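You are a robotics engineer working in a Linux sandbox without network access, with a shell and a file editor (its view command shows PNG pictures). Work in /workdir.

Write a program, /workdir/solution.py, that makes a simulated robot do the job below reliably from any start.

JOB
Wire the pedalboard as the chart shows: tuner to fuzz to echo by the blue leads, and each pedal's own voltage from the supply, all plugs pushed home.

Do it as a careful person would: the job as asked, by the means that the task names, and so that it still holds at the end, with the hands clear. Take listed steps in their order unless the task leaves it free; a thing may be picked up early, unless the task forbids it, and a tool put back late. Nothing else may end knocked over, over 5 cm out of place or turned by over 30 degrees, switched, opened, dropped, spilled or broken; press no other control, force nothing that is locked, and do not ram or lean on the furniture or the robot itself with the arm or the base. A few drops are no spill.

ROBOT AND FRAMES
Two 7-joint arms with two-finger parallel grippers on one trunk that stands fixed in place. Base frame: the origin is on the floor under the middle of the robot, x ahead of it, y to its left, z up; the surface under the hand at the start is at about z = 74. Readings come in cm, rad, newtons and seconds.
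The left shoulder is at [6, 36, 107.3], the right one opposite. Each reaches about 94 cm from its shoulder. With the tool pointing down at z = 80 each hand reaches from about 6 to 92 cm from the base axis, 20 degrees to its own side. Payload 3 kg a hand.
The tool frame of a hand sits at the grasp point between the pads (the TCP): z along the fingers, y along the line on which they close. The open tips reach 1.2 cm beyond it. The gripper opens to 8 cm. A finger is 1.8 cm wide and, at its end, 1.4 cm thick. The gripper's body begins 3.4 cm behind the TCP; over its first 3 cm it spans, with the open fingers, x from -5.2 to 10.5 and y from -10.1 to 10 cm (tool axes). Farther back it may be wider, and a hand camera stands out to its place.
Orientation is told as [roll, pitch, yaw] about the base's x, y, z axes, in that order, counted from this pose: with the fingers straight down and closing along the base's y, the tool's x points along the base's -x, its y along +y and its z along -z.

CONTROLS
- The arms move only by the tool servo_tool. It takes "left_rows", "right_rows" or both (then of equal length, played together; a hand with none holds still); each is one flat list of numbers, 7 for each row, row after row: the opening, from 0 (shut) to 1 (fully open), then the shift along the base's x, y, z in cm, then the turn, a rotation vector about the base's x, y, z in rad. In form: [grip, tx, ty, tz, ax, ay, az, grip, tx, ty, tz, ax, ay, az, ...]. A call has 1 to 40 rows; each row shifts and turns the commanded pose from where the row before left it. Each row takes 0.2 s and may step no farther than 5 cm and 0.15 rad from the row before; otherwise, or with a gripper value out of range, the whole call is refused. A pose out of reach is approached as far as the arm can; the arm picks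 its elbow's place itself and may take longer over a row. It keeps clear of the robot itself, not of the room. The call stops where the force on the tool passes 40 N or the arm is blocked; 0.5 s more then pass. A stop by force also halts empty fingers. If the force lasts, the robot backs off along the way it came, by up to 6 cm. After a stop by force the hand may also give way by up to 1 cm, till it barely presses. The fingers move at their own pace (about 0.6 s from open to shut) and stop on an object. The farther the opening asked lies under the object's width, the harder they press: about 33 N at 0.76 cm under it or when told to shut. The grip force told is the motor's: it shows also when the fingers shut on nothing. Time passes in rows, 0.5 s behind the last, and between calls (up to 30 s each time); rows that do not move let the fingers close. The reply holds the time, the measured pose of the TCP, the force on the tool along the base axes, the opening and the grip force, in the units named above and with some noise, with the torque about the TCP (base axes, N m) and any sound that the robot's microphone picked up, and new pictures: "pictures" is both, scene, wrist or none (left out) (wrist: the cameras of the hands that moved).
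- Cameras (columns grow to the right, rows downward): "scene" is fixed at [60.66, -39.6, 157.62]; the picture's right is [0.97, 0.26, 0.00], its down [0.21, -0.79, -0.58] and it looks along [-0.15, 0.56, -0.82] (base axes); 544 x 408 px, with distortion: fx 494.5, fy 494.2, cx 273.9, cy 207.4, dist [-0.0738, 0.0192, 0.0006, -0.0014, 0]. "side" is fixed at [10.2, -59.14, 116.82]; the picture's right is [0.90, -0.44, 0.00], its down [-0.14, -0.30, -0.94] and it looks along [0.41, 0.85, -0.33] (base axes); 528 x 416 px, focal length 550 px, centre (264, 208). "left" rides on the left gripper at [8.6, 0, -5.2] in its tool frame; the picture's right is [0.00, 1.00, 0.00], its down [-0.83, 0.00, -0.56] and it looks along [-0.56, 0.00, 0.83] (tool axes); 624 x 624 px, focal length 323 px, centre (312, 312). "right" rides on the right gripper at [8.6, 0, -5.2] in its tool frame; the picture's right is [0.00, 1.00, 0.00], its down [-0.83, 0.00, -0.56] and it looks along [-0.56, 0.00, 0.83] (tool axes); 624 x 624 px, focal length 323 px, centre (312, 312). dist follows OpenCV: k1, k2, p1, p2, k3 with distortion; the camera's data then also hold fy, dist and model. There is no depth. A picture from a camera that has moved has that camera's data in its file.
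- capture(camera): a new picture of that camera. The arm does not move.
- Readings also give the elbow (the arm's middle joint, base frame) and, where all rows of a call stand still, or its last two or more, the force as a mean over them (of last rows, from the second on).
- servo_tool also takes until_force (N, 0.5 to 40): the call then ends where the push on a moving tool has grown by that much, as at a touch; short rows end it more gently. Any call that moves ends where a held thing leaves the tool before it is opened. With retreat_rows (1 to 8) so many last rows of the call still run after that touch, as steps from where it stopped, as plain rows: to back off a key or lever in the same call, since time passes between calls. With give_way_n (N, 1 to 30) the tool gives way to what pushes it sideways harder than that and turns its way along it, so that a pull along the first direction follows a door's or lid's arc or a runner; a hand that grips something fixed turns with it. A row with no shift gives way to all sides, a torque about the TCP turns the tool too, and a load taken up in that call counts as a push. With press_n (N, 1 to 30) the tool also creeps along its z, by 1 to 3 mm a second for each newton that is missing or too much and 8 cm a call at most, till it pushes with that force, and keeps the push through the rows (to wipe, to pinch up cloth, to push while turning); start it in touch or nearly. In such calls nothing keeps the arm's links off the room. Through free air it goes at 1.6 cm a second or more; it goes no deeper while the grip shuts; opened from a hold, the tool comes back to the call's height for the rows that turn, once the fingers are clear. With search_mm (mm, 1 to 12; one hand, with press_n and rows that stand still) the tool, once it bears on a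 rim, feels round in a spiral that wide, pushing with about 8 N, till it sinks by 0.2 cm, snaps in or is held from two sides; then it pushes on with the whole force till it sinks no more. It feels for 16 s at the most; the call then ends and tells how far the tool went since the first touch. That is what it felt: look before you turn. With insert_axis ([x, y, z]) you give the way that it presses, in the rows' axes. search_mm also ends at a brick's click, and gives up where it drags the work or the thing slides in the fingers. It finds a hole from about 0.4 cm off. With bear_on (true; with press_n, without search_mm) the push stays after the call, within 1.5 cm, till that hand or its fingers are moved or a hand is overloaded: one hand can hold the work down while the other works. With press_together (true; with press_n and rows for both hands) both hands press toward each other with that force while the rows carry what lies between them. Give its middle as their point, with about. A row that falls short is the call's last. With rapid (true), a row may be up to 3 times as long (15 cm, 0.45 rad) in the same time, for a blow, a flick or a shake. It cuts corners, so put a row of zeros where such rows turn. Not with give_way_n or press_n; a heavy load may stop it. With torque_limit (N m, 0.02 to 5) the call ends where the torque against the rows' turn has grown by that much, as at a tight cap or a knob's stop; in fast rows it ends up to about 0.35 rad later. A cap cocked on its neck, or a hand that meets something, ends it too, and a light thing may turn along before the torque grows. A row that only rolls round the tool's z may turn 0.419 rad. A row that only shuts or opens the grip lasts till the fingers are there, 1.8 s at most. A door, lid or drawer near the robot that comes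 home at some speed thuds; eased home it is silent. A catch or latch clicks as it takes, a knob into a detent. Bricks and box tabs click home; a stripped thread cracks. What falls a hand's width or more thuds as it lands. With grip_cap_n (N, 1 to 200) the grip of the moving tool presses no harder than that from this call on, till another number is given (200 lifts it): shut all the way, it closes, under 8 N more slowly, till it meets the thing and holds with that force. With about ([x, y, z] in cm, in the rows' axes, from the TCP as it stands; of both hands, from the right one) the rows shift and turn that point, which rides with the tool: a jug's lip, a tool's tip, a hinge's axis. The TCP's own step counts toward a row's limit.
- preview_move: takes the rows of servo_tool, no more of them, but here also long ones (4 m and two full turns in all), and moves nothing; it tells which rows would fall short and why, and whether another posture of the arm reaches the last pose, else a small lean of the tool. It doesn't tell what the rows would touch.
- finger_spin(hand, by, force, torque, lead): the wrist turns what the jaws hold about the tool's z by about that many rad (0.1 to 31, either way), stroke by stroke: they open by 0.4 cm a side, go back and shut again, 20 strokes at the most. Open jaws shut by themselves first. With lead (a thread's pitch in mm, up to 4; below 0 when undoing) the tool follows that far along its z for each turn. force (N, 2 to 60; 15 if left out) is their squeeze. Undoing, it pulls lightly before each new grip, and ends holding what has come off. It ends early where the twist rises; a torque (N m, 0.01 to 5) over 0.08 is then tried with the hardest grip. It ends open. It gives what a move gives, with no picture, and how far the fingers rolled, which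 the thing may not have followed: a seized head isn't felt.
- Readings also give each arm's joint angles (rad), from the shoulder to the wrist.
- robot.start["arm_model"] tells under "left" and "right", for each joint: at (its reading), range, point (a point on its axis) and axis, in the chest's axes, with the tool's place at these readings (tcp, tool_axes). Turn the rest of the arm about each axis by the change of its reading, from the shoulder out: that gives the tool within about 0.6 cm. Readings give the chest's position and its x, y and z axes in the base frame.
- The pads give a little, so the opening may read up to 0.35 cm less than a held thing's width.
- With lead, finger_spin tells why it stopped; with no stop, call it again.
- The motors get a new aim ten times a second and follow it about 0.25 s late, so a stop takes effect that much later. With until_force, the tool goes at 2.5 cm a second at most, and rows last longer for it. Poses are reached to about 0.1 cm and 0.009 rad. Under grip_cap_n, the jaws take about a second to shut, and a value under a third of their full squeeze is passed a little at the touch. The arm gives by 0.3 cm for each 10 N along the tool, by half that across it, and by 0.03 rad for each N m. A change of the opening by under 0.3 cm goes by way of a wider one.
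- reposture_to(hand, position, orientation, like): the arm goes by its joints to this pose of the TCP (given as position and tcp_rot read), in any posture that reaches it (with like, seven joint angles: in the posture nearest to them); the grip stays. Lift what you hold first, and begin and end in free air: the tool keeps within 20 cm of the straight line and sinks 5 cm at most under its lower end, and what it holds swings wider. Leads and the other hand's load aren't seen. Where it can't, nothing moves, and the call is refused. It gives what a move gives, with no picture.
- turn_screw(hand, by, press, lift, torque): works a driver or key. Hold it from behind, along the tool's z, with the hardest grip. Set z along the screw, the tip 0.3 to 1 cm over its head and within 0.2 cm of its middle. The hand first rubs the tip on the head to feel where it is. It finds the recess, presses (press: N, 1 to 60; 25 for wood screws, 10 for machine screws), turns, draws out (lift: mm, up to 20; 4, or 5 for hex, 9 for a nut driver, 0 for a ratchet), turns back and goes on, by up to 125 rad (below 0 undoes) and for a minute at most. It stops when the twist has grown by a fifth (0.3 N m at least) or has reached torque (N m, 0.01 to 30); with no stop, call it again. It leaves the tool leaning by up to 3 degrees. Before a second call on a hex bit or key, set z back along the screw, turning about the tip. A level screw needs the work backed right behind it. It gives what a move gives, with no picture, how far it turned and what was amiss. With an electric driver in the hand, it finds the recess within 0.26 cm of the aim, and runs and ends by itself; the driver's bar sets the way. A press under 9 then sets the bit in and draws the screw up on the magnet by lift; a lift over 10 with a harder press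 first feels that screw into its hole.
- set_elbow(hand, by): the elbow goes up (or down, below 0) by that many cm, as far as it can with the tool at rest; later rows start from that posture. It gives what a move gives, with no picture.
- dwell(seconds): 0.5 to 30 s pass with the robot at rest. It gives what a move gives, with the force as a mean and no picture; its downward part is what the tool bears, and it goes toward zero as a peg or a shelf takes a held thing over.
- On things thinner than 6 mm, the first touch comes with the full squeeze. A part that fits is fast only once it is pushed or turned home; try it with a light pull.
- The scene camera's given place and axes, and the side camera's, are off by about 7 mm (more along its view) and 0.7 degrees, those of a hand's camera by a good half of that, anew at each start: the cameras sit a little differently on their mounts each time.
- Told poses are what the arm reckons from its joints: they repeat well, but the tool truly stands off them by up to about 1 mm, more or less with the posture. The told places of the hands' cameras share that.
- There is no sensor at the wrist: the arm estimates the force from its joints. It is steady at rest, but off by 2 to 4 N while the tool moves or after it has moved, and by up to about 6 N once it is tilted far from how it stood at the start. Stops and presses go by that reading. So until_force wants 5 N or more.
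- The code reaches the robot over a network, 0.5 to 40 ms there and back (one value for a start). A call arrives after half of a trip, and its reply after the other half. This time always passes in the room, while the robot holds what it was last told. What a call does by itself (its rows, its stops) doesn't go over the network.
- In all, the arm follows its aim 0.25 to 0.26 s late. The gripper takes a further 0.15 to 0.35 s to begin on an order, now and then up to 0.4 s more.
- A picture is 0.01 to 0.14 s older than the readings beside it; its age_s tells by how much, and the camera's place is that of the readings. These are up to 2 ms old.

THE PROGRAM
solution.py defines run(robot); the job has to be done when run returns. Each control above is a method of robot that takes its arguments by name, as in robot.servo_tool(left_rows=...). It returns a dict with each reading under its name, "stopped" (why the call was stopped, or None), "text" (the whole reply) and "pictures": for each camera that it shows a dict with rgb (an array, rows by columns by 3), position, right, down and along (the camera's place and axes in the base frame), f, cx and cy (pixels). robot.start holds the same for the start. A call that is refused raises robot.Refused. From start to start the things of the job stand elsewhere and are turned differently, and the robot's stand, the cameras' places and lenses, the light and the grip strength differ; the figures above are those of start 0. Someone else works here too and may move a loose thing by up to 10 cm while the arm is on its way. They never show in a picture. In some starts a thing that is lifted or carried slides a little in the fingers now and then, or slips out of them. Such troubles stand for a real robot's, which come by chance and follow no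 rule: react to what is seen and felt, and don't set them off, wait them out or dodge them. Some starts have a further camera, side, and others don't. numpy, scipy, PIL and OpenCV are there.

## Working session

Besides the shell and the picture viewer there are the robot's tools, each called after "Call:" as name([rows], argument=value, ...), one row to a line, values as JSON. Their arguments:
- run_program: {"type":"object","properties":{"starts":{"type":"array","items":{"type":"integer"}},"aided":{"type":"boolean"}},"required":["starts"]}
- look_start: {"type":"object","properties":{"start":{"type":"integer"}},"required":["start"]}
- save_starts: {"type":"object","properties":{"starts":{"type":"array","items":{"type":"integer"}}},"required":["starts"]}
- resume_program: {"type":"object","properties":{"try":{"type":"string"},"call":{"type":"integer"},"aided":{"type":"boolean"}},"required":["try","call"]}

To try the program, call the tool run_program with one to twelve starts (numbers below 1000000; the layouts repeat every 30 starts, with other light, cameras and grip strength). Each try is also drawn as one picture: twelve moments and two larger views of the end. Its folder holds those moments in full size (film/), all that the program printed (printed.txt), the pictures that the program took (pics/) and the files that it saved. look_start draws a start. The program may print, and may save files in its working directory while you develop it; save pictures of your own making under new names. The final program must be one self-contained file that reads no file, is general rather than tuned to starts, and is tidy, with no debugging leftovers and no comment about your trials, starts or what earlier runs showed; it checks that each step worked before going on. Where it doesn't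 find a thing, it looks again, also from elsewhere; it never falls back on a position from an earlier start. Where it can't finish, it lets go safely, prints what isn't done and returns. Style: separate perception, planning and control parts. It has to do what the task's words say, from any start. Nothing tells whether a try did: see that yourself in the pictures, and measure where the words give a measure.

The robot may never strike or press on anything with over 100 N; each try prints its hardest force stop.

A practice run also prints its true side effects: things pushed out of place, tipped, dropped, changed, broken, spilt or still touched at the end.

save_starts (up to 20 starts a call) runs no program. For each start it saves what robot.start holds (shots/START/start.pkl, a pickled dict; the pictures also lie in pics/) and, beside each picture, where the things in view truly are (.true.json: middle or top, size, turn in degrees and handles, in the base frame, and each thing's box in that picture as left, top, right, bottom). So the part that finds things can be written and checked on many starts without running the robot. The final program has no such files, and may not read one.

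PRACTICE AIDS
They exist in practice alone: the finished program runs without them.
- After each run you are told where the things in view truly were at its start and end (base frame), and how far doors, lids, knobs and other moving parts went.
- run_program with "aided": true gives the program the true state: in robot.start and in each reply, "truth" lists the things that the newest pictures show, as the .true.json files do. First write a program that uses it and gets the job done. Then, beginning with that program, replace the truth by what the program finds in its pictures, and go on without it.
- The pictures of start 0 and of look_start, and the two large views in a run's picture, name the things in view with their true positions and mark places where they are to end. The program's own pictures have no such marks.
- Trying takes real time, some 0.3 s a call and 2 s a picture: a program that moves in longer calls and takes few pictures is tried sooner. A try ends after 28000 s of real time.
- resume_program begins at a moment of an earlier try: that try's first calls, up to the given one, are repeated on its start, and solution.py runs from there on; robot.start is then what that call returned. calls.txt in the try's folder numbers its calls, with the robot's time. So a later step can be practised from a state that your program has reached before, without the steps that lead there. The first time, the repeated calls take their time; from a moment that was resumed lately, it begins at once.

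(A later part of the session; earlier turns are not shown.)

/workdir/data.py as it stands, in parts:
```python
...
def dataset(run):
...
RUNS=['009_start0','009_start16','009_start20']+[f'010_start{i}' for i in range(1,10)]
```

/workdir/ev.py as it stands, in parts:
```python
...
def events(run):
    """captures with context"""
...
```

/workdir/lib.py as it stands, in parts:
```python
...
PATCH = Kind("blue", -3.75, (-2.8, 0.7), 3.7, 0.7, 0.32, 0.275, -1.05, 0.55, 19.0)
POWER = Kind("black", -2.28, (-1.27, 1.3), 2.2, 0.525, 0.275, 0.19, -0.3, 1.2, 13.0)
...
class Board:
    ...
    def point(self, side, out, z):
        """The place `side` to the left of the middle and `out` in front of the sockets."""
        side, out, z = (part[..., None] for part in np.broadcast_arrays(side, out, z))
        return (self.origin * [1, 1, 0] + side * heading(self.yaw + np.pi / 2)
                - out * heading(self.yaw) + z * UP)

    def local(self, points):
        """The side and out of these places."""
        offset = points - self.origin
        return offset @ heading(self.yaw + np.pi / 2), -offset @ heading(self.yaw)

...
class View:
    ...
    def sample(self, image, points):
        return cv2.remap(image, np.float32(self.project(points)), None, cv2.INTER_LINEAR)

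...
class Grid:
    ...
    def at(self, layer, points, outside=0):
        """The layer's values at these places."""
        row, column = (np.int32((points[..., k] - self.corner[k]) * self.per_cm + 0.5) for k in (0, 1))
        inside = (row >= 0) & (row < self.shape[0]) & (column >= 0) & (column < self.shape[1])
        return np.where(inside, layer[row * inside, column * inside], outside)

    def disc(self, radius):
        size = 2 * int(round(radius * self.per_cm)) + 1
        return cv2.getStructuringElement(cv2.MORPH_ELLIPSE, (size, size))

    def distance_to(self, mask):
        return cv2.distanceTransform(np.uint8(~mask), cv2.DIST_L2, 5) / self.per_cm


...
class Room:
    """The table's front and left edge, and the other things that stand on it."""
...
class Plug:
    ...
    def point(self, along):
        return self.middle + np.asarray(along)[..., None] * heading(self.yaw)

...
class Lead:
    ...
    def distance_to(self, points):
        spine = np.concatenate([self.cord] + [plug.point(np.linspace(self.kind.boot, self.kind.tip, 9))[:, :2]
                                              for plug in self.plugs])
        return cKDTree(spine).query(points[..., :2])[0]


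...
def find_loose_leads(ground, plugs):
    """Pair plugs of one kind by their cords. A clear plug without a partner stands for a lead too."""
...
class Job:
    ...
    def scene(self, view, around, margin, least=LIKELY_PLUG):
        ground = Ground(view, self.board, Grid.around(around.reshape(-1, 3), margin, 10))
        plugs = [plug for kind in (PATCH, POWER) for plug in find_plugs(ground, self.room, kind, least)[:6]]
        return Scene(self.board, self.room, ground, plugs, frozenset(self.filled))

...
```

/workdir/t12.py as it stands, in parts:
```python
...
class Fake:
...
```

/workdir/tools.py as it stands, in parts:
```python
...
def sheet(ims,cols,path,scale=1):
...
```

```bash
cd /workdir && cat src/g_arm.py src/h_job.py
```

```text
# ======================================================================================
# Control: one arm
# ======================================================================================

class Arm:
    """Moves one hand. Both arms share `readings`, the robot's newest reply."""
    ROW_TIME, MOST_ROWS = 0.2, 40

    def __init__(self, robot, side, readings):
        self.robot, self.side, self.readings = robot, side, readings
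        self.kinematics = Kinematics(readings["arm_model"][side], np.array(readings["chest position"]),
                                     readings["chest axes"])
        self.asked_opening = FULL_OPENING
        self.mount, self.calibrated = np.zeros(6), False

    def read(self, name):
        return np.array(self.readings[f"{self.side}_{name}"], float)

    @property
    def pose(self):
        _, pitch, yaw = self.read("tcp_rot")
        return Pose(self.read("position"), yaw, -pitch)

    @property
    def opening(self):
        return float(self.read("opening"))

    def look(self):
        picture = self.robot.capture(camera=self.side)["pictures"][self.side]
        return View(picture, self.mount, self.opening)

    def send(self, steps, **options):
        """Run rows of shift and turn; returns why they were stopped, or None."""
        rows = [float(value) for step in steps for value in (self.asked_opening / FULL_OPENING, *step)]
        self.readings.update(self.robot.servo_tool(**{f"{self.side}_rows": rows}, **options))
        return self.readings["stopped"]

    def try_move(self, *poses, speed=22.0, turn_rate=0.7, eased=False, **options):
        """Go through these poses; returns why the arm was stopped, or None."""
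        start, steps = self.pose, []
        position = start.position
        axes = Rotation.from_euler("xyz", self.read("tcp_rot")).as_matrix() * [-1, 1, -1]
        for end in poses:
            for pose in glide(start, end, speed * self.ROW_TIME, turn_rate * self.ROW_TIME, eased):
                steps.append([*(pose.position - position), *Rotation.from_matrix(pose.axes @ axes.T).as_rotvec()])
                position, axes = pose.position, pose.axes
            start = end
        for first in range(0, len(steps), self.MOST_ROWS):
            if self.send(steps[first:first + self.MOST_ROWS], **options):
                break
        return self.readings["stopped"]

    def move(self, *poses, **options):
        stopped = self.try_move(*poses, **options)
        if stopped or np.linalg.norm(self.pose.position - poses[-1].position) > 1.0:
            raise Trouble(f"the {self.side} hand did not get there: {stopped or 'out of reach'}")

    def set_opening(self, opening):
        self.asked_opening = opening
        self.send([[0.0] * 6])

    def posture_for(self, poses):
        return self.kinematics.posture_for(self.read("joint angles"), self.pose, poses)

    def reaches(self, *poses):
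        return self.posture_for(poses) is not None

    def prepare(self, *poses):
        """In free air, swing the elbow to where it suits all of these poses."""
        joints = self.posture_for(poses)
        if joints is None:
            raise Trouble(f"the {self.side} arm has no posture for this move")
        if abs(joints - self.read("joint angles")).max() > 0.01:
            self.readings.update(self.robot.reposture_to(
                hand=self.side, position=self.read("position").tolist(),
                orientation=self.read("tcp_rot").tolist(), like=joints.tolist()))

    def travel(self, pose):
        self.prepare(pose)
        self.move(pose)

    def park(self):
        """Go up and aside, out of the other arm's way."""
        self.asked_opening = FULL_OPENING
        self.travel(Pose(np.array([42.0, 32.0 * self.kinematics.outward, TABLE + 37.0]), 0.0))
# ======================================================================================
# Control: the job
# ======================================================================================

class Job:
    MOST_STEPS = 30
    SURVEYS = ((0.0, 12.0), (14.0, 14.0), (-14.0, 14.0))

    def __init__(self, robot):
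        self.robot, self.readings = robot, dict(robot.start)
        self.left, self.right = (Arm(robot, side, self.readings) for side in ("left", "right"))
        self.arm = self.left
        self.board = self.room = None
        self.filled = set()
        self.strangers, self.bend = [], 1
        self.mishaps = []
        self.landings = []

    def run(self):
        self.right.park()
        self.find_board()
        for _ in range(self.MOST_STEPS):
            try:
                if self.open_wires():
                    self.next_step()
                elif self.inspect():
                    return
            except (Trouble, self.robot.Refused) as trouble:
                print("Trouble:", trouble)
                self.let_go()

    def open_wires(self):
        return [wire for wire in CHART if not self.filled.issuperset(wire)]

    # ---- Looking -------------------------------------------------------------------

    def use(self, arm):
        if arm is not self.arm:
            self.arm.park()
            self.arm = arm
        if not arm.calibrated:
            self.calibrate()

    def overlook(self, side, out):
        self.arm.asked_opening = FULL_OPENING
        self.arm.travel(Pose(self.board.point(side, out, TABLE + 27.0), self.board.yaw, -0.15))
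        return self.arm.look()

    def find_board(self):
        """Find the board, at first roughly and then by its sockets, and map the table around it."""
        self.board = search_board([View(picture) for picture in self.robot.start["pictures"].values()])
        for x, y in ((45, 20), (55, 5), (60, 28), (45, -10)):
            if self.board is None:
                self.left.travel(Pose(np.array([x, y, HANG_HEIGHT]), 0.0))
                scene = View(self.robot.capture(camera="scene")["pictures"]["scene"])
                self.board = search_board([self.left.look(), scene])
        if self.board is None:
            raise Trouble("the pedalboard is nowhere to be seen")
        views = [self.overlook(side, 12.0) for side in (12.0, 0.0, -12.0)]
        self.board = search_board(views) or self.board
        self.calibrate()
        self.room = Room([view.with_mount(self.left.mount) for view in views], self.board)

    def calibrate(self):
        """Look at the sockets from several sides, to learn how the hand's camera sits."""
        arm, board, views = self.arm, self.board, []
        stands = [(-13, 13, 15, 0.45, 0.25), (-3, 13, 14, -0.4, 0.25), (0, 8, 12, 0, 0),
                  (3, 13, 14, 0.4, 0.25), (13, 13, 15, -0.45, 0.25)]
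        if arm is self.right:
            stands = [(-24, 13, 15, 0.5, 0.25), (-18, 9, 13, 0.0, 0.1), (-12, 13, 14, -0.3, 0.25),
                      (-12, 12, 13, 0.5, 0.25), (-6, 12, 14, 0.1, 0.25)]
        for side, out, height, turn, tilt in stands:
            pose = Pose(board.point(side, out, TABLE + height), board.yaw + turn, tilt)
            if arm.reaches(pose):
                arm.travel(pose)
                views.append(arm.look())
        doubt = [1.0, 1.0, 0.05, 0.05] if arm is self.left else [0.1, 0.1, 0.05, 0.004]
        board, mount, agreeing = fit_sockets(views, board, self.empty_sockets(), arm.mount, doubt,
                                             [0.4, 0.4, 0.5, 0.008, 0.008, 0.008], 1.0)
        if len(agreeing) < 4:
            raise Trouble(f"the {arm.side} camera does not find the sockets")
        arm.mount, arm.calibrated = mount, True
        if arm is self.left:
            self.board = board

    def empty_sockets(self):
        return [socket for socket in SOCKETS.values() if socket not in self.filled]

    def check_board(self, view):
        """Find the board anew if this overview shows it elsewhere."""
        rough = search_board([view])
        if rough is None or (np.linalg.norm(rough.origin - self.board.origin) < 2.0
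                             and abs(rough.yaw - self.board.yaw) < 0.08):
            return view
        print("The board has moved.")
        self.board = rough
        self.calibrate()
        return self.overlook(*self.SURVEYS[0])

    def scene(self, view, around, margin, least=LIKELY_PLUG):
        ground = Ground(view, self.board, Grid.around(around.reshape(-1, 3), margin, 10))
        plugs = [plug for kind in (PATCH, POWER) for plug in find_plugs(ground, self.room, kind, least)[:6]]
        return Scene(self.board, self.room, ground, plugs, frozenset(self.filled))

    def survey(self, side, out):
        self.use(self.left)
        view = self.check_board(self.overlook(side, out))
        return self.scene(view, self.board.point([-38, 38], [[0], [30]], 0), 1.0)

    # ---- Choosing what to do next ---------------------------------------------------

    def next_step(self):
        begun = [wire for wire in self.open_wires() if self.filled.intersection(wire)]
        if begun:
            self.finish_wire(*sorted(begun[0], key=lambda socket: socket not in self.filled))
        else:
            self.begin_wire()

    def wariness(self, grasp):
        """The added cost of a grasp like one that has failed."""
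        return sum(0.7 + 1.3 * (abs(pose.yaw - grasp.pose.yaw) < 0.25) for pose in self.mishaps
                   if np.linalg.norm(pose.position - grasp.pose.position) < 1.5)

    def choose(self, options, arms=None):
        """Of (cost, grasp, plan) options the cheapest that an arm can do, as (arm, grasp, plan); or None."""
        options = [(cost + grasp.cost + self.wariness(grasp), grasp, plan) for cost, grasp, plan in options
                   if grasp.cost + self.wariness(grasp) < FAIR_GRASP + 1.5]
        ranked = sorted(((cost + 0.8 * (arm is self.right), arm, grasp, plan) for cost, grasp, plan in options
                         for arm in arms or (self.left, self.right)), key=lambda option: option[0])
        beyond = set()
        for _, arm, grasp, plan in ranked:
            if (arm, grasp) not in beyond:
                poses = plan.poses(self.board, grasp.pose)
                if not arm.reaches(*poses[:2]):
                    beyond.add((arm, grasp))
                elif arm.reaches(*poses):
                    return arm, grasp, plan
        return None

    def begin_wire(self):
        for stand in self.SURVEYS:
            scene = self.survey(*stand)
            leads = [lead for kind in {wire[0].kind for wire in self.open_wires()}
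                     for lead in find_loose_leads(scene.ground, [plug for plug in scene.plugs if plug.kind is kind])]
            choice = (self.choose(first_steps(scene, leads, self.open_wires()))
                      or self.choose(option for lead in leads for option in hauls(scene, lead, 0.0)))
            if choice and isinstance(choice[2], Haul):
                return self.haul(scene, *choice)
            if choice:
                self.strangers = [plug for plug in scene.plugs if plug not in choice[2].lead.plugs]
                self.bend = choice[2].lead.bend(choice[2].plug)
                return self.connect(scene, *choice)
        raise Trouble("no loose lead can be taken")

    def finish_wire(self, done, socket):
        for stand in self.SURVEYS:
            scene = self.survey(*stand)
            lead = find_other_end(scene.ground, [plug for plug in scene.plugs if plug.kind is socket.kind],
                                  seated_plug(self.board, done), self.strangers)
            if lead:
                step = Step(lead, lead.plugs[0], socket)
                choice = self.choose((0.0, grasp, step) for grasp in plug_grasps(scene, step.plug))
                if choice:
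                    return self.connect(scene, *choice)
                break
        return self.lay_again(scene, lead, done, socket)

    # ---- Handling ------------------------------------------------------------------

    def connect(self, scene, arm, grasp, step):
        """Look at the plug from close by, take it and put it into its socket."""
        print(f"Taking a {step.plug.kind.name} plug to {step.socket.name} with the {arm.side} hand.")
        poses = step.poses(self.board, grasp.pose)
        overhead = [poses[0].shifted(ahead * heading(grasp.pose.yaw)) for ahead in (5.0, 2.5)]
        overhead = [pose for pose in overhead if scene.clearance(pose, grasp.opening) > 0 and arm.reaches(pose, *poses)]
        self.approach(arm, grasp, (*overhead[:1], *poses))

        scene = self.scene(arm.look(), step.plug.middle, 9.0, least=0.5)
        plug = next((plug for plug in scene.plugs if plug.same_as(step.plug)), None)
        choice = plug and self.choose(((0.7 * abs(other.pose.yaw - grasp.pose.yaw), other, replace(step, plug=plug))
                                       for other in plug_grasps(scene, plug)), [arm])
        self.mishaps.append((choice[1] if choice else grasp).pose)
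        if not choice:
            raise Trouble("there is no room for the fingers" if plug else "the plug is not where it was seen")
        _, grasp, step = choice
        arm.prepare(*step.poses(self.board, grasp.pose))
        pose = self.take(grasp)
        self.follow(step, pose)
        self.plug_in(step.socket, Hold.of(plug, pose))
        self.mishaps.pop()

    def approach(self, arm, grasp, poses):
        self.use(arm)
        arm.asked_opening = grasp.opening
        arm.prepare(*poses)
        arm.move(poses[0])

    def take(self, grasp):
        """Go down on a thing and shut the fingers; returns the pose in which they hold it."""
        arm = self.arm
        arm.asked_opening = grasp.opening
        arm.move(grasp.pose.at_height(FREE_HEIGHT), grasp.pose.at_height(CARRY_HEIGHT - 1.0))
        if arm.try_move(grasp.pose, speed=2.5, eased=True, until_force=8.0):
            if arm.pose.position[2] > grasp.pose.position[2] + max(grasp.width / 2 - 0.1, 0.15):
                raise Trouble("something is in the way of the fingers")
            arm.try_move(arm.pose.shifted(0.08 * UP))
        arm.set_opening(0.0)
        if not grasp.width - 0.3 < arm.opening < grasp.width + 0.12:
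            opening = arm.opening
            arm.set_opening(grasp.opening)
            raise Trouble(f"the fingers shut to {opening:.2f} cm, not to {grasp.width:.2f} cm")
        return arm.pose

    def follow(self, step, start):
        route = step.route(self.board, start)
        if step.landing is None:
            self.arm.move(*route, speed=12.0)
            return
        self.landings.append((step.socket, step.landing))
        raised, midway, lifted, turned, down = route
        self.arm.move(raised, midway, lifted, speed=12.0)
        self.arm.move(turned, speed=14.0, turn_rate=0.6, eased=True)
        self.arm.move(down, speed=10.0)

    def plug_in(self, socket, hold):
        arm, kind = self.arm, socket.kind
        for attempt in range(4):
            arm.move(ready_pose(self.board, socket, hold.tilt), speed=10.0)
            view = View(arm.look().picture, arm.mount)
            hold, match = measure_hold(view, arm.pose, hold)
            if match < 0.25 or not -0.25 < hold.tilt < 0.5:
                raise Trouble("the plug does not sit well in the fingers")
            board, _, agreeing = fit_sockets([view], self.board, [socket], arm.mount, [0.2, 0.2, 0.2, 0.001], [0] * 6, 0.7)
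            if not agreeing:
                raise Trouble(f"{socket.name} is not where it was")
            above, lined_up, home = way_in(board, socket, hold)
            arm.move(above, lined_up, speed=8.0)
            if self.push_home(home, kind, search=attempt > 0):
                arm.set_opening(2 * kind.radius + 0.8)
                self.filled.add(socket)
                arm.move(arm.pose.at_height(FREE_HEIGHT), speed=10.0)
                print("  seat", np.round(measure_seat(arm.look(), seated_plug(board, socket)), 2))
                return
            arm.move(lined_up, above, speed=5.0)
        raise Trouble(f"the plug does not go into {socket.name}")

    def push_home(self, home, kind, search):
        """Push the lined-up plug in, and take the load off the arm; returns whether it snapped home."""
        arm, ahead = self.arm, heading(home.yaw)
        idle = arm.read("force")
        if search:
            arm.send([[0.0] * 6] * 5, press_n=kind.push - 2, search_mm=4, insert_axis=ahead.tolist())
        else:
            arm.try_move(home.shifted(1.1 * ahead), speed=1.5, until_force=kind.push)
        snapped = "snap" in self.readings["text"]
        print("  push", snapped, np.round((home.position - arm.pose.position) @ ahead, 2), np.round(arm.read("force") - idle))
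        return snapped

    def haul(self, scene, arm, grasp, haul):
        print(f"Drawing a lead into the open with the {arm.side} hand.")
        self.approach(arm, grasp, haul.poses(self.board, grasp.pose))
        self.mishaps.append(grasp.pose)
        pose = self.take(grasp).shifted(0.6 * UP)
        arm.try_move(pose, pose.shifted(haul.shift), speed=2.5, until_force=12.0)
        arm.set_opening(grasp.width + 1.0)
        arm.move(arm.pose.at_height(FREE_HEIGHT))

    def lay_again(self, scene, lead, done, mate):
        """Pull a lead's first plug out again and let the lead down anew, as its other plug cannot be taken."""
        plug = seated_plug(self.board, done)
        lead = lead or Lead((plug,), plug.middle[None, :2])
        scene = replace(scene, filled=scene.filled - {done})
        choice = self.choose((cost + 1.5 * sum(socket is done and abs(side - tried) < 3 for socket, tried in self.landings),
                              socket_grasp(plug, tilt), Step(lead, plug, done, side))
                             for tilt in (0.0, 0.2) for cost, side in landings(scene, lead, self.bend, done, mate))
        if choice is None:
            raise Trouble(f"the other plug of the lead in {done.name} cannot be taken")
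        arm, grasp, step = choice
        print(f"Laying the lead in {done.name} again with the {arm.side} hand.")
        self.approach(arm, grasp, step.poses(self.board, grasp.pose))
        pose = self.take(grasp)
        drawn = pose.shifted(-(plug.kind.tip + 1.0) * heading(pose.yaw))
        if arm.try_move(drawn, speed=2.5, until_force=30.0):
            arm.set_opening(grasp.opening)
            raise Trouble(f"the plug does not come out of {done.name}")
        self.filled.remove(done)
        self.follow(step, drawn)
        self.plug_in(done, Hold.of(plug, pose))

    def inspect(self):
        """Look at every plug from close by; returns whether all are home."""
        sockets = sorted(self.filled, key=lambda socket: -socket.side)
        self.use(self.left)
        self.arm.asked_opening = FULL_OPENING
        for group in (sockets[:2], sockets[2:5], sockets[5:]):
            side = np.mean([socket.side for socket in group])
            self.arm.travel(Pose(self.board.point(side, 5.0, FREE_HEIGHT), self.board.yaw, 0.2))
            view = self.arm.look()
            print("  seats", [np.round(measure_seat(view, seated_plug(self.board, socket)), 2).tolist() for socket in group])
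        self.arm.park()
        return True

    def let_go(self):
        """Lay down what the hand holds, and rise."""
        arm = self.arm
        if arm.asked_opening == 0.0:
            if arm.opening > 0.2:
                side, out = self.board.local(arm.pose.position)
                over = replace(arm.pose, position=self.board.point(np.clip(side, -16, 18), np.clip(out, 12, 15), 0.0))
                arm.try_move(over.at_height(max(arm.pose.position[2], CARRY_HEIGHT)), over.at_height(CARRY_HEIGHT), speed=10.0)
                arm.try_move(over.at_height(TABLE + 2.0), speed=2.0, eased=True, until_force=7.0)
            arm.set_opening(arm.opening + 1.2)
        if arm.pose.position[2] < FREE_HEIGHT:
            arm.try_move(arm.pose.at_height(FREE_HEIGHT), speed=10.0)


def run(robot):
    Job(robot).run()
```

```bash
cd /workdir && cat build.py dev.py devkit.py ev.py v.py t12.py data.py tools.py; ls runs
```

```text
import sys,glob
parts=[open(f).read().strip('\n') for f in sorted(glob.glob('/workdir/src/*.py'))]
text='\n\n\n'.join(parts)+'\n'
open('/workdir/lib.py','w').write(text)
if len(sys.argv)>1 and sys.argv[1]!='final':
    text+='\n\n'+open('/workdir/devkit.py').read()+'\n\n'+open('/workdir/'+sys.argv[1]).read()
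if len(sys.argv)>1: open('/workdir/solution.py','w').write(text)
MOST_TROUBLES=3
class _Enough(BaseException): pass
def run(robot):
    import builtins
    robot=Recorder(robot); job=Job(robot); t0=_time.time(); n=[0]
    def log(*a):
        text=' '.join(map(str,a)); robot.note(text)
        for x,y in (('Taking a ',''),(' plug to ','>'),(' with the ',' '),(' hand.',''),('the force on the tool changed by as much as was asked','touch')): text=text.replace(x,y)
        builtins.print('%.0f'%job.readings['t'],text[:110],flush=True)
        n[0]+=text.startswith(('Trouble','Laying','Drawing'))
        if n[0]>MOST_TROUBLES: raise _Enough()
    globals()['print']=log
    try: job.run()
    except _Enough: pass
    finally:
        job.robot.note('end',board=(job.board.origin,job.board.yaw),mounts=(job.left.mount,job.right.mount))
        builtins.print('real %.0f cpu %.0f'%(_time.time()-t0,_time.process_time()),{k:int(v) for k,v in robot.real.items()},len(job.filled))
# dev only: records every reply for replay
import pickle as _pickle, time as _time
class Recorder:
    def __init__(self, robot):
        self._r=robot; self.real={}; self.start=robot.start; self.Refused=robot.Refused
        self._f=open('rec.pkl','wb'); _pickle.dump(('start',{},dict(robot.start)),self._f); self._f.flush()
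    def note(self,name,**k):
        _pickle.dump(('note:'+name,k,None),self._f); self._f.flush()
    def __getattr__(self,name):
        def call(**k):
            t=_time.time()
            try: r=getattr(self._r,name)(**k)
            except self._r.Refused as e:
                _pickle.dump((name,k,{'refused':str(e)}),self._f); self._f.flush(); raise
            self.real[name]=self.real.get(name,0)+_time.time()-t; r=dict(r,real=_time.time()-t)
            _pickle.dump((name,k,dict(r)),self._f); self._f.flush(); return r
        return call
from lib import *
from tools import *
def events(run):
    """captures with context"""
    R=rec(run); last=dict(R[0][2]); note=''; out=[]; end=[k for n,k,r in R if n=='note:end']
    board=Board(*end[0]['board']) if end else None; mounts=dict(zip(('left','right'),end[0]['mounts'])) if end else {}
    for i,(n,k,r) in enumerate(R):
        if n.startswith('note:'): note=n[5:]; continue
        last.update({a:b for a,b in r.items() if a not in('pictures',)})
        if n=='capture' and k['camera'] in('left','right'):
            c=k['camera']; _,p,y=last[c+'_tcp_rot']
            out.append(dict(i=i,t=last['t'],note=note,cam=c,view=View(r['pictures'][c],mounts.get(c,np.zeros(6)),float(last[c+'_opening'])),pose=Pose(np.array(last[c+'_position']),y,-p),truth=r.get('truth',[]),opening=float(last[c+'_opening'])))
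    return board,out,R
import sys
from ev import *
# v.py run:t1,t2,.. [run:...] ; nearest captures, turned so that the board is on top
ims=[]; scale=0.7; cols=4
for arg in sys.argv[1:]:
    if '=' in arg: exec(arg); continue
    run,ts=arg.split(':'); b,E,R=events(run)
    sel=[]
    for t in ts.split(','):
        if '-' in t: lo,hi=map(float,t.split('-')); sel+=[e for e in E if lo<=e['t']<=hi]
        else: sel.append(min(E,key=lambda e:abs(e['t']-float(t))))
    for e in sel:
        im=np.uint8(255*(e['view'].rgb/255)**0.8)
        for n,k,r in R[e['i']+1:e['i']+6]:   # where the fingers went next
            if n=='capture': break
            if n=='servo_tool' and 'until_force' in k and r[e['cam']+'_position'][2]<78:
                c=e['cam']; _,p,y=r[c+'_tcp_rot']; P=Pose(np.array(r[c+'_position']),y,-p); o=r[c+'_opening']
                for sg in(1,-1):
                    q=P.position+np.array([[x,sg*(o/2+w),1.27] for x,w in((-.9,0),(.9,0),(.9,1.43),(-.9,1.43))])@P.axes.T
                    cv2.polylines(im,[np.int32(e['view'].project(q))],True,(0,255,0),1)
                break
        im=np.ascontiguousarray(im[::-1,::-1]); cv2.putText(im,'%s t%.0f'%(run[-7:],e['t']),(5,20),0,0.7,(255,255,0),2); ims.append(im)
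sheet(ims,cols,'tmp/a.png',scale)
from data import *
import time,sys
class Fake:
    Refused=KeyError
    def __init__(s,st): s.start=st
def setpose(job,arm,pose):
    k=arm.kinematics; q=k.posture_for(arm.read('joint angles'),arm.pose,[pose])
    for p in glide(arm.pose,pose,3,0.15): q=k.settle(q,p)
    job.readings.update({arm.side+'_joint angles':q,arm.side+'_position':pose.position,arm.side+'_tcp_rot':[0,-pose.tilt,pose.yaw]})
if __name__=='__main__':
  np.set_printoptions(legacy='1.25')
  for run in RUNS:
    b,m,V,T,s=dataset(run); job=Job(Fake(s)); job.board=b; job.room=Room(V['survey'],b)
    setpose(job,job.right,Pose(np.array([42,-32,111.]),0.)); setpose(job,job.left,Pose(b.point(0,12,101),b.yaw,-0.15))
    t=time.time(); sc=job.scene(V['survey'][1],b.point([-38,38],[[0],[30]],0),1.0); t1=time.time()
    leads=[l for kind in (PATCH,POWER) for l in find_loose_leads(sc.ground,[p for p in sc.plugs if p.kind is kind])]; t2=time.time()
    opts=list(first_steps(sc,leads,CHART)); t3=time.time(); arm,g,p=job.choose(opts); t4=time.time()
    print(run[4:],[(l.kind.name[:3],len(l.plugs)) for l in leads if len(l.plugs)!=2],arm.side,'at %.0f,%.0f yaw %.1f tilt %.2f cost %.1f'%(*b.local(g.pose.position),g.pose.yaw-b.yaw,g.pose.tilt,g.cost),
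      (p.plug.kind.name,p.socket.name,round(p.landing),p.lead.bend(p.plug)) if isinstance(p,Step) else ('haul',p.shift.round()),np.diff([t,t1,t2,t3,t4]).round(1))
    if len(sys.argv)>1 and run.split('start')[1] in sys.argv[1:]:
      for l in leads:
        print('     ',l.kind.name,[(np.round(b.local(p.middle)).astype(int).tolist(),[round(g.cost,1) for g in plug_grasps(sc,p)[:1]]) for p in l.plugs],[(w[0].name,round(pairing_cost(sc,leads,l,w),1),[round(landings(sc,l,bd,*ww)[0][0],1) for ww in (w,w[::-1]) for bd in(1,-1)]) for w in CHART if w[0].kind is l.kind])
from lib import *
from tools import *
import os
def dataset(run):
    R=rec(run); cache=f'tmp/cal_{run}.pkl'
    V={'survey':[],'calib':[],'hover':[]}; tr={}; tag=None
    for n,k,r in R:
        if n.startswith('note:'): tag=n[5:]
        if n=='capture' and tag in V:
            V[tag].append(View(r['pictures']['left'],opening=8))
            for t in r.get('truth',[]):
                if 'plug' in t['name']: tr[tuple(np.round(t['centre'],0))]=t
    if not os.path.exists(cache):
        b=fit_pedals(V['survey'],search_board([View(p) for p in R[0][2]['pictures'].values()]))
        b,m,ok=fit_sockets(V['calib'],b,list(SOCKETS.values()),np.zeros(6),[1,1,0.05,0.05],[.4,.4,.5,.008,.008,.008],1.0)
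        pickle.dump((b.origin,b.yaw,m),open(cache,'wb'))
    o,y,m=pickle.load(open(cache,'rb'))
    return Board(o,y),m,{k:[v.with_mount(m) for v in vs] for k,vs in V.items()},list(tr.values()),R[0][2]
RUNS=['009_start0','009_start16','009_start20']+[f'010_start{i}' for i in range(1,10)]
import pickle, json, glob, numpy as np, cv2
from PIL import Image
def start(i): return pickle.load(open(f'/workdir/shots/{i}/start.pkl','rb'))
def truth(i):
    out={}
    for f in sorted(glob.glob(f'/workdir/shots/{i}/pics/*.true.json')):
        for t in json.load(open(f))['things']:
            out[(t['name'],tuple(t.get('centre',t.get('top',[]))))]=t
    return list(out.values())
def sheet(ims,cols,path,scale=1):
    h=max(i.shape[0] for i in ims); w=max(i.shape[1] for i in ims)
    rows=(len(ims)+cols-1)//cols
    S=np.zeros((rows*h,cols*w,3),np.uint8)
    for k,im in enumerate(ims):
        if im.ndim==2: im=np.dstack([im]*3)
        S[k//cols*h:k//cols*h+im.shape[0],k%cols*w:k%cols*w+im.shape[1]]=im
    if scale!=1: S=cv2.resize(S,None,fx=scale,fy=scale,interpolation=cv2.INTER_AREA if scale<1 else cv2.INTER_CUBIC)
    Image.fromarray(S).save(path)
def load(run,name):
    d=pickle.load(open(f'/workdir/runs/{run}/{name}.pkl','rb')); return d
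def pic(run,name):
    d=load(run,name); return list(d['r']['pictures'].values())[0]
def rec(run):
    out=[]
    f=open((glob.glob(f'/workdir/runs/{run}*/rec.pkl') or [run])[0],'rb')
    while True:
        try: out.append(pickle.load(f))
        except EOFError: return out
003_start0
004_start0
005_start0
006_start0
007_start0
008_start0
009_start0
009_start16
009_start20
010_start1
010_start2
010_start3
010_start4
010_start5
010_start6
010_start7
010_start8
010_start9
011_start6
012_start1
012_start2
012_start7
013_start1
013_start7
```

```bash
cd /workdir && cat > tmp/lay.py <<'E'
import sys; sys.path.insert(0,'/workdir')
from data import *
ims=[]
for run in RUNS:
    b,m,V,T,s=dataset(run)
    S,O=np.meshgrid(np.arange(36,-38,-0.125),np.arange(-4,28,0.125))
    im=V['survey'][1].sample(V['survey'][1].rgb,b.point(S,O,74.6))
    im=np.uint8(255*(im/255)**0.8); cv2.putText(im,run[9:],(5,20),0,0.7,(255,255,0),2); ims.append(im)
sheet(ims,3,'tmp/a.png',1)
E
python tmp/lay.py; python t12.py 1 5 20
```

```text
start0 [('bla', 1), ('bla', 1)] left at 12,17 yaw 1.7 tilt 0.00 cost 0.1 ('blue', 'echo in', -5, 1) [0.3 0.3 0.6 0.1]
start16 [] left at 11,19 yaw 1.4 tilt 0.00 cost 0.4 ('blue', 'fuzz out', -8, -1) [0.2 0.3 0.4 0. ]
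start20 [] left at 1,13 yaw 2.0 tilt 0.00 cost 0.6 ('haul', array([-6.,  6., -0.])) [0.2 0.3 1.6 0.1]
      blue [([21, 13], [0.0]), ([22, 17], [0.2])] [('fuzz out', 2.6, [2.7, 2.1, 1.6, 2.3]), ('tuner out', 3.6, [2.7, 2.0, 1.2, 2.3])]
      blue [([-13, 9], [5.0]), ([-13, 6], [])] [('fuzz out', -0.1, [1.2, 0.5, 0.2, 0.9]), ('tuner out', 3.6, [0.9, 0.2, 1.1, 1.8])]
      black [([-25, 16], [0.3]), ([-25, 20], [0.9])] [('supply 18 V', 3.2, [1.3, 0.6, 2.0, 2.7]), ('fuzz 9 V', 3.0, [2.7, 2.0, 1.1, 1.8])]
      black [([18, 5], []), ([18, 9], [5.6])] [('supply 18 V', 9.5, [1.4, 0.7, 1.5, 2.2]), ('fuzz 9 V', 8.5, [2.8, 2.1, 0.5, 1.2])]
start1 [] left at 15,23 yaw 1.5 tilt 0.00 cost 0.1 ('blue', 'fuzz out', 22, -1) [0.2 0.3 0.7 0. ]
      blue [([16, 23], [0.1]), ([16, 18], [0.1])] [('fuzz out', 2.6, [1.9, 1.2, 1.5, 2.2]), ('tuner out', 4.6, [2.2, 1.5, 1.0, 2.2])]
      blue [([-14, 4], []), ([-14, 8], [])] [('fuzz out', 6.0, [1.4, 0.7, 0.7, 1.4]), ('tuner out', 10.5, [1.4, 0.7, 1.0, 2.2])]
      black [([9, 10], [1.7]), ([10, 5], [])] [('supply 18 V', 8.6, [2.0, 1.3, 1.0, 1.7]), ('fuzz 9 V', 7.6, [1.6, 0.9, 0.3, 1.0])]
      black [([-23, 6], [1.4]), ([-26, 10], [0.5])] [('supply 18 V', 3.3, [1.3, 0.6, 1.7, 2.3]), ('fuzz 9 V', 3.0, [1.9, 1.5, 1.2, 1.9])]
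start2 [] left at -16,9 yaw -0.6 tilt 0.00 cost 0.4 ('blue', 'fuzz out', -18, 1) [0.2 0.3 0.6 0. ]
start3 [] left at 12,21 yaw 1.2 tilt 0.00 cost 0.3 ('blue', 'fuzz out', 24, -1) [0.2 0.3 0.6 0. ]
start4 [('blu', 1), ('blu', 1)] left at 20,16 yaw 1.4 tilt 0.00 cost 0.2 ('blue', 'fuzz out', -8, -1) [0.2 0.3 0.6 0. ]
start5 [] left at 11,18 yaw -1.6 tilt 0.00 cost 0.6 ('haul', array([ 2., -9., -0.])) [0.2 0.3 2.1 0. ]
      blue [([17, 18], [5.0]), ([17, 15], [4.8])] [('fuzz out', 2.5, [1.8, 1.1, 1.6, 2.3]), ('tuner out', 2.2, [2.3, 1.6, 2.1, 3.2])]
      blue [([-13, 8], [2.5]), ([-13, 4], [])] [('fuzz out', 1.5, [1.2, 0.5, 1.3, 2.0]), ('tuner out', 4.6, [1.9, 1.2, 2.0, 2.7])]
      black [([23, 6], [0.8]), ([23, 10], [0.5])] [('supply 18 V', 4.4, [1.2, 0.5, 2.1, 2.8]), ('fuzz 9 V', 3.4, [2.0, 1.4, 1.3, 2.0])]
      black [([-9, 12], [0.3]), ([-8, 17], [1.7])] [('supply 18 V', 8.8, [1.2, 0.5, 1.5, 2.2]), ('fuzz 9 V', 8.5, [2.0, 1.3, 1.3, 2.0])]
start6 [('bla', 1), ('bla', 1)] left at -14,12 yaw -1.6 tilt 0.00 cost 0.1 ('blue', 'echo in', -5, 1) [0.2 0.3 0.6 0. ]
start7 [] left at 12,17 yaw 1.8 tilt 0.00 cost 0.1 ('blue', 'echo in', -5, 1) [0.2 0.3 0.6 0.3]
start8 [] left at 13,17 yaw 1.2 tilt 0.00 cost 0.0 ('blue', 'echo in', -31, 1) [0.2 0.3 0.6 0. ]
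start9 [] left at -8,12 yaw -2.0 tilt 0.00 cost 0.1 ('blue', 'echo in', -5, 1) [0.2 0.3 0.6 0. ]
```

View /workdir/tmp/a.png

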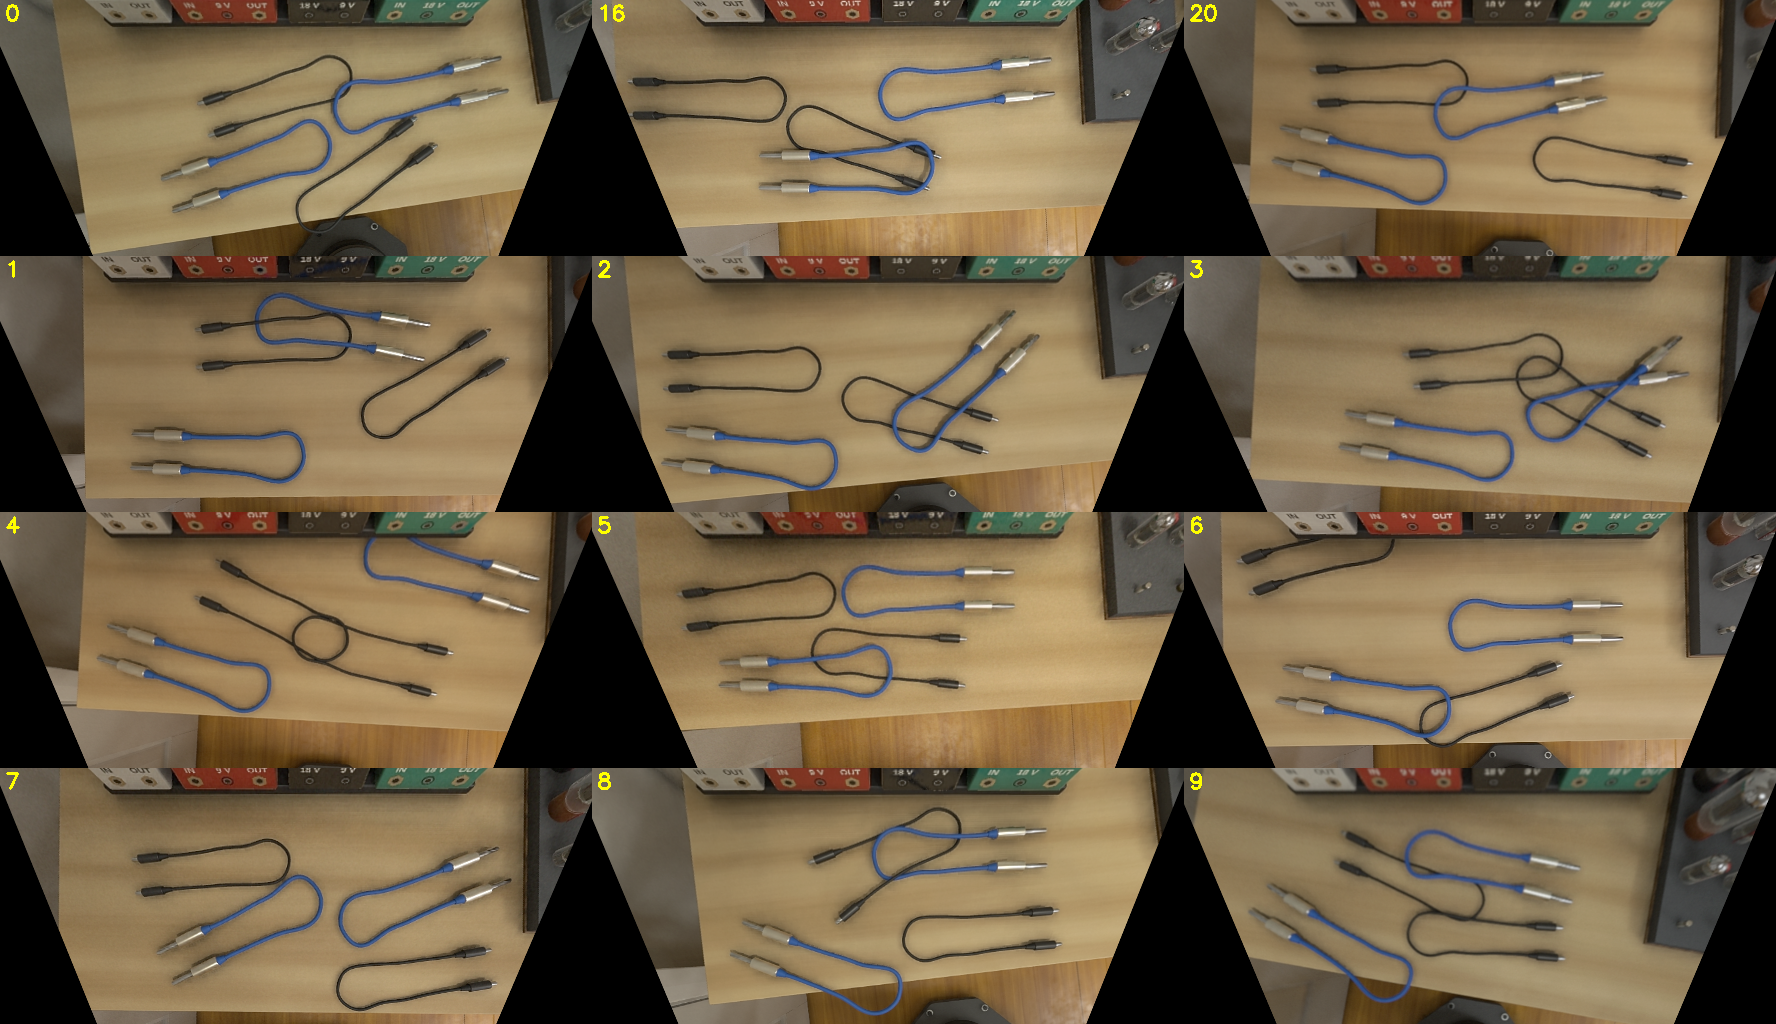

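```bash
cd /workdir && cat > tmp/lay2.py <<'E'
import sys; sys.path.insert(0,'/workdir')
from ev import *
ims=[]
for run in sys.argv[1:]:
    b,E,R=events(run)
    for e in E:
        if e['pose'].position[2]>100 and e['t']>25:
            S,O=np.meshgrid(np.arange(36,-38,-0.125),np.arange(-4,28,0.125))
            im=e['view'].sample(e['view'].rgb,b.point(S,O,74.6))
            im=np.uint8(255*(im/255)**0.8)
            for s in range(-30,31,10):
                for d in (0,10,20): cv2.circle(im,(int((36-s)*8),int((d+4)*8)),2,(255,255,255),-1)
            cv2.putText(im,run[4:]+' t%.0f'%e['t'],(5,20),0,0.7,(255,255,0),2); ims.append(im)
sheet(ims,3,'tmp/a.png',1)
E
python tmp/lay2.py 013_start1 013_start7; cat runs/013_start*/printed.txt
```

```text
18 blue>echo in left
49   push True -0.19 [-3.2 -1.3 -0.4] stopped in row 16 (left hand): touch; the commanded pose now lies on the ro
53   seat [-0.27  0.3 ]
55 blue>fuzz out left
76   push True -0.28 [-1.   0.8 -2.9] stopped in row 16 (left hand): touch; the commanded pose now lies on the ro
79   seat [-0.17  0.3 ]
81 black>echo 18 V left
109   push True -0.12 [-1.2 -0.5 -1.1] stopped in row 8 (left hand): touch; the commanded pose now lies on the row
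112   seat [-0.1   0.43]
114 black>supply 18 V left
122 Trouble: something is in the way of the fingers
125 black>supply 18 V left
134 Trouble: something is in the way of the fingers
137 Laying the lead in echo 18 V again left
162   push True -0.15 [-2.2 -0.1  0.8] stopped in row 9 (left hand): touch; the commanded pose now lies on the row
166   seat [-0.25  0.43]
167 black>supply 18 V left
175 Trouble: something is in the way of the fingers
real 523 cpu 12 {'reposture_to': 1, 'servo_tool': 464, 'capture': 45} 3
20 blue>echo in left
52   push True -0.17 [-2.9  2.   1.9] stopped in row 16 (left hand): touch; the commanded pose now lies on the ro
55   seat [-0.29  0.3 ]
58 blue>fuzz out left
79   push True -0.21 [-0.2  0.1 -0.4] stopped in row 16 (left hand): touch; the commanded pose now lies on the ro
83   seat [-0.17  0.35]
84 black>supply 18 V left
113   push False 0.78 [0.3 3.9 0.7] stopped in row 4 (left hand): touch; the commanded pose now lies on the row's 
123   push True -0.1 [-1.5 -0.5  1.3] stopped in row 5 (left hand): it sank and bears again, or is held from two s
127   seat [-0.16  0.42]
131 black>echo 18 V left
139 Trouble: something is in the way of the fingers
142 black>echo 18 V left
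161   push True 0.03 [-0.4  1.   1.1] stopped in row 7 (left hand): touch; the commanded pose now lies on the row'
165   seat [-0.07  0.42]
166 black>fuzz 9 V left
196   push True -0.08 [-1.8  2.1  1.7] stopped in row 8 (left hand): touch; the commanded pose now lies on the row
200   seat [-0.26  0.36]
201 Laying the lead in fuzz 9 V again left
221 Trouble: fuzz 9 V is not where it was
233 black>fuzz 9 V left
254 Trouble: fuzz 9 V is not where it was
real 791 cpu 16 {'reposture_to': 1, 'servo_tool': 720, 'capture': 53} 4
```

View /workdir/tmp/a.png

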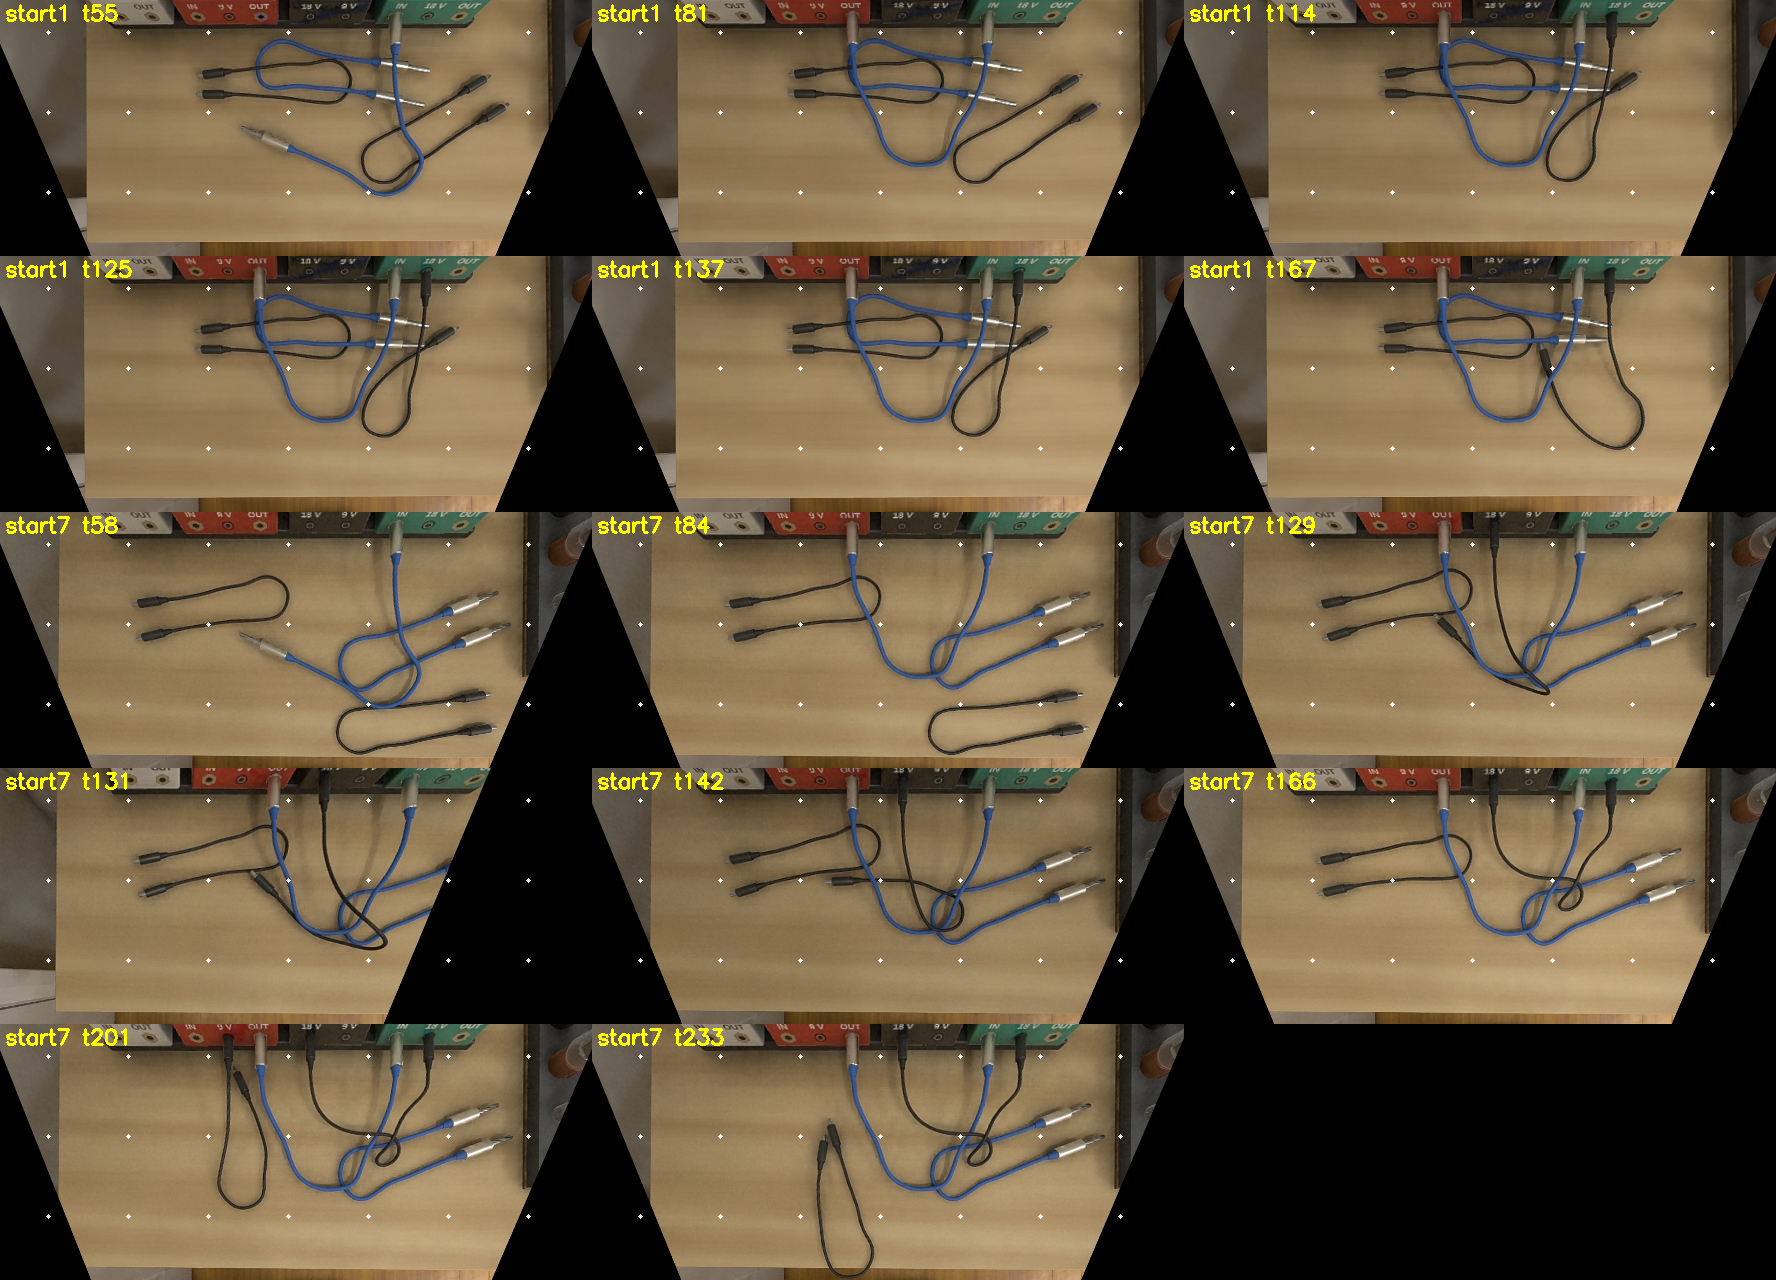

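```bash
cd /workdir && cat > tmp/cross.py <<'E'
import sys; sys.path.insert(0,'/workdir')
from t12 import *
np.set_printoptions(legacy='1.25',precision=2,suppress=True)
for run in RUNS:
    b,m,V,T,s=dataset(run); job=Job(Fake(s)); job.board=b; job.room=Room(V['survey'],b)
    sc=job.scene(V['survey'][1],b.point([-38,38],[[0],[30]],0),1.0)
    leads=[l for kind in (PATCH,POWER) for l in find_loose_leads(sc.ground,[p for p in sc.plugs if p.kind is kind])]
    g=sc.ground
    for l in leads:
        for o in leads:
            if l.kind is PATCH and o.kind is POWER:
                cord=np.concatenate(np.linspace(l.cord[:-1],l.cord[1:],5)); d=o.distance_to(cord); c=cord[d<0.45]
                if len(c):
                    v=g.grid.at(g.blue,c); v2=g.grid.at(cv2.dilate(g.blue,g.grid.disc(0.1)),c)
                    print(run[9:],len(c),'min %.2f p25 %.2f med %.2f dil %.2f'%(v.min(),np.percentile(v,25),np.median(v),v2.min()),np.round(b.local(np.r_[c[v.argmin()],0]),1))
E
python tmp/cross.py
```

```text
0 29 min 1.00 p25 1.00 med 1.00 dil 1.00 [-7.8  6.3]
20 14 min 1.00 p25 1.00 med 1.00 dil 1.00 [4.5 8.8]
1 14 min 0.25 p25 0.84 med 1.00 dil 0.43 [4.  4.3]
2 27 min 1.00 p25 1.00 med 1.00 dil 1.00 [-4.6 13.5]
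3 35 min 1.00 p25 1.00 med 1.00 dil 1.00 [-14.5  12.4]
5 15 min 1.00 p25 1.00 med 1.00 dil 1.00 [-1.  16.8]
6 15 min 1.00 p25 1.00 med 1.00 dil 1.00 [ 3.  19.4]
8 50 min 0.04 p25 1.00 med 1.00 dil 0.15 [-1.5  9.8]
9 47 min 1.00 p25 1.00 med 1.00 dil 1.00 [-0.6 10.1]
```

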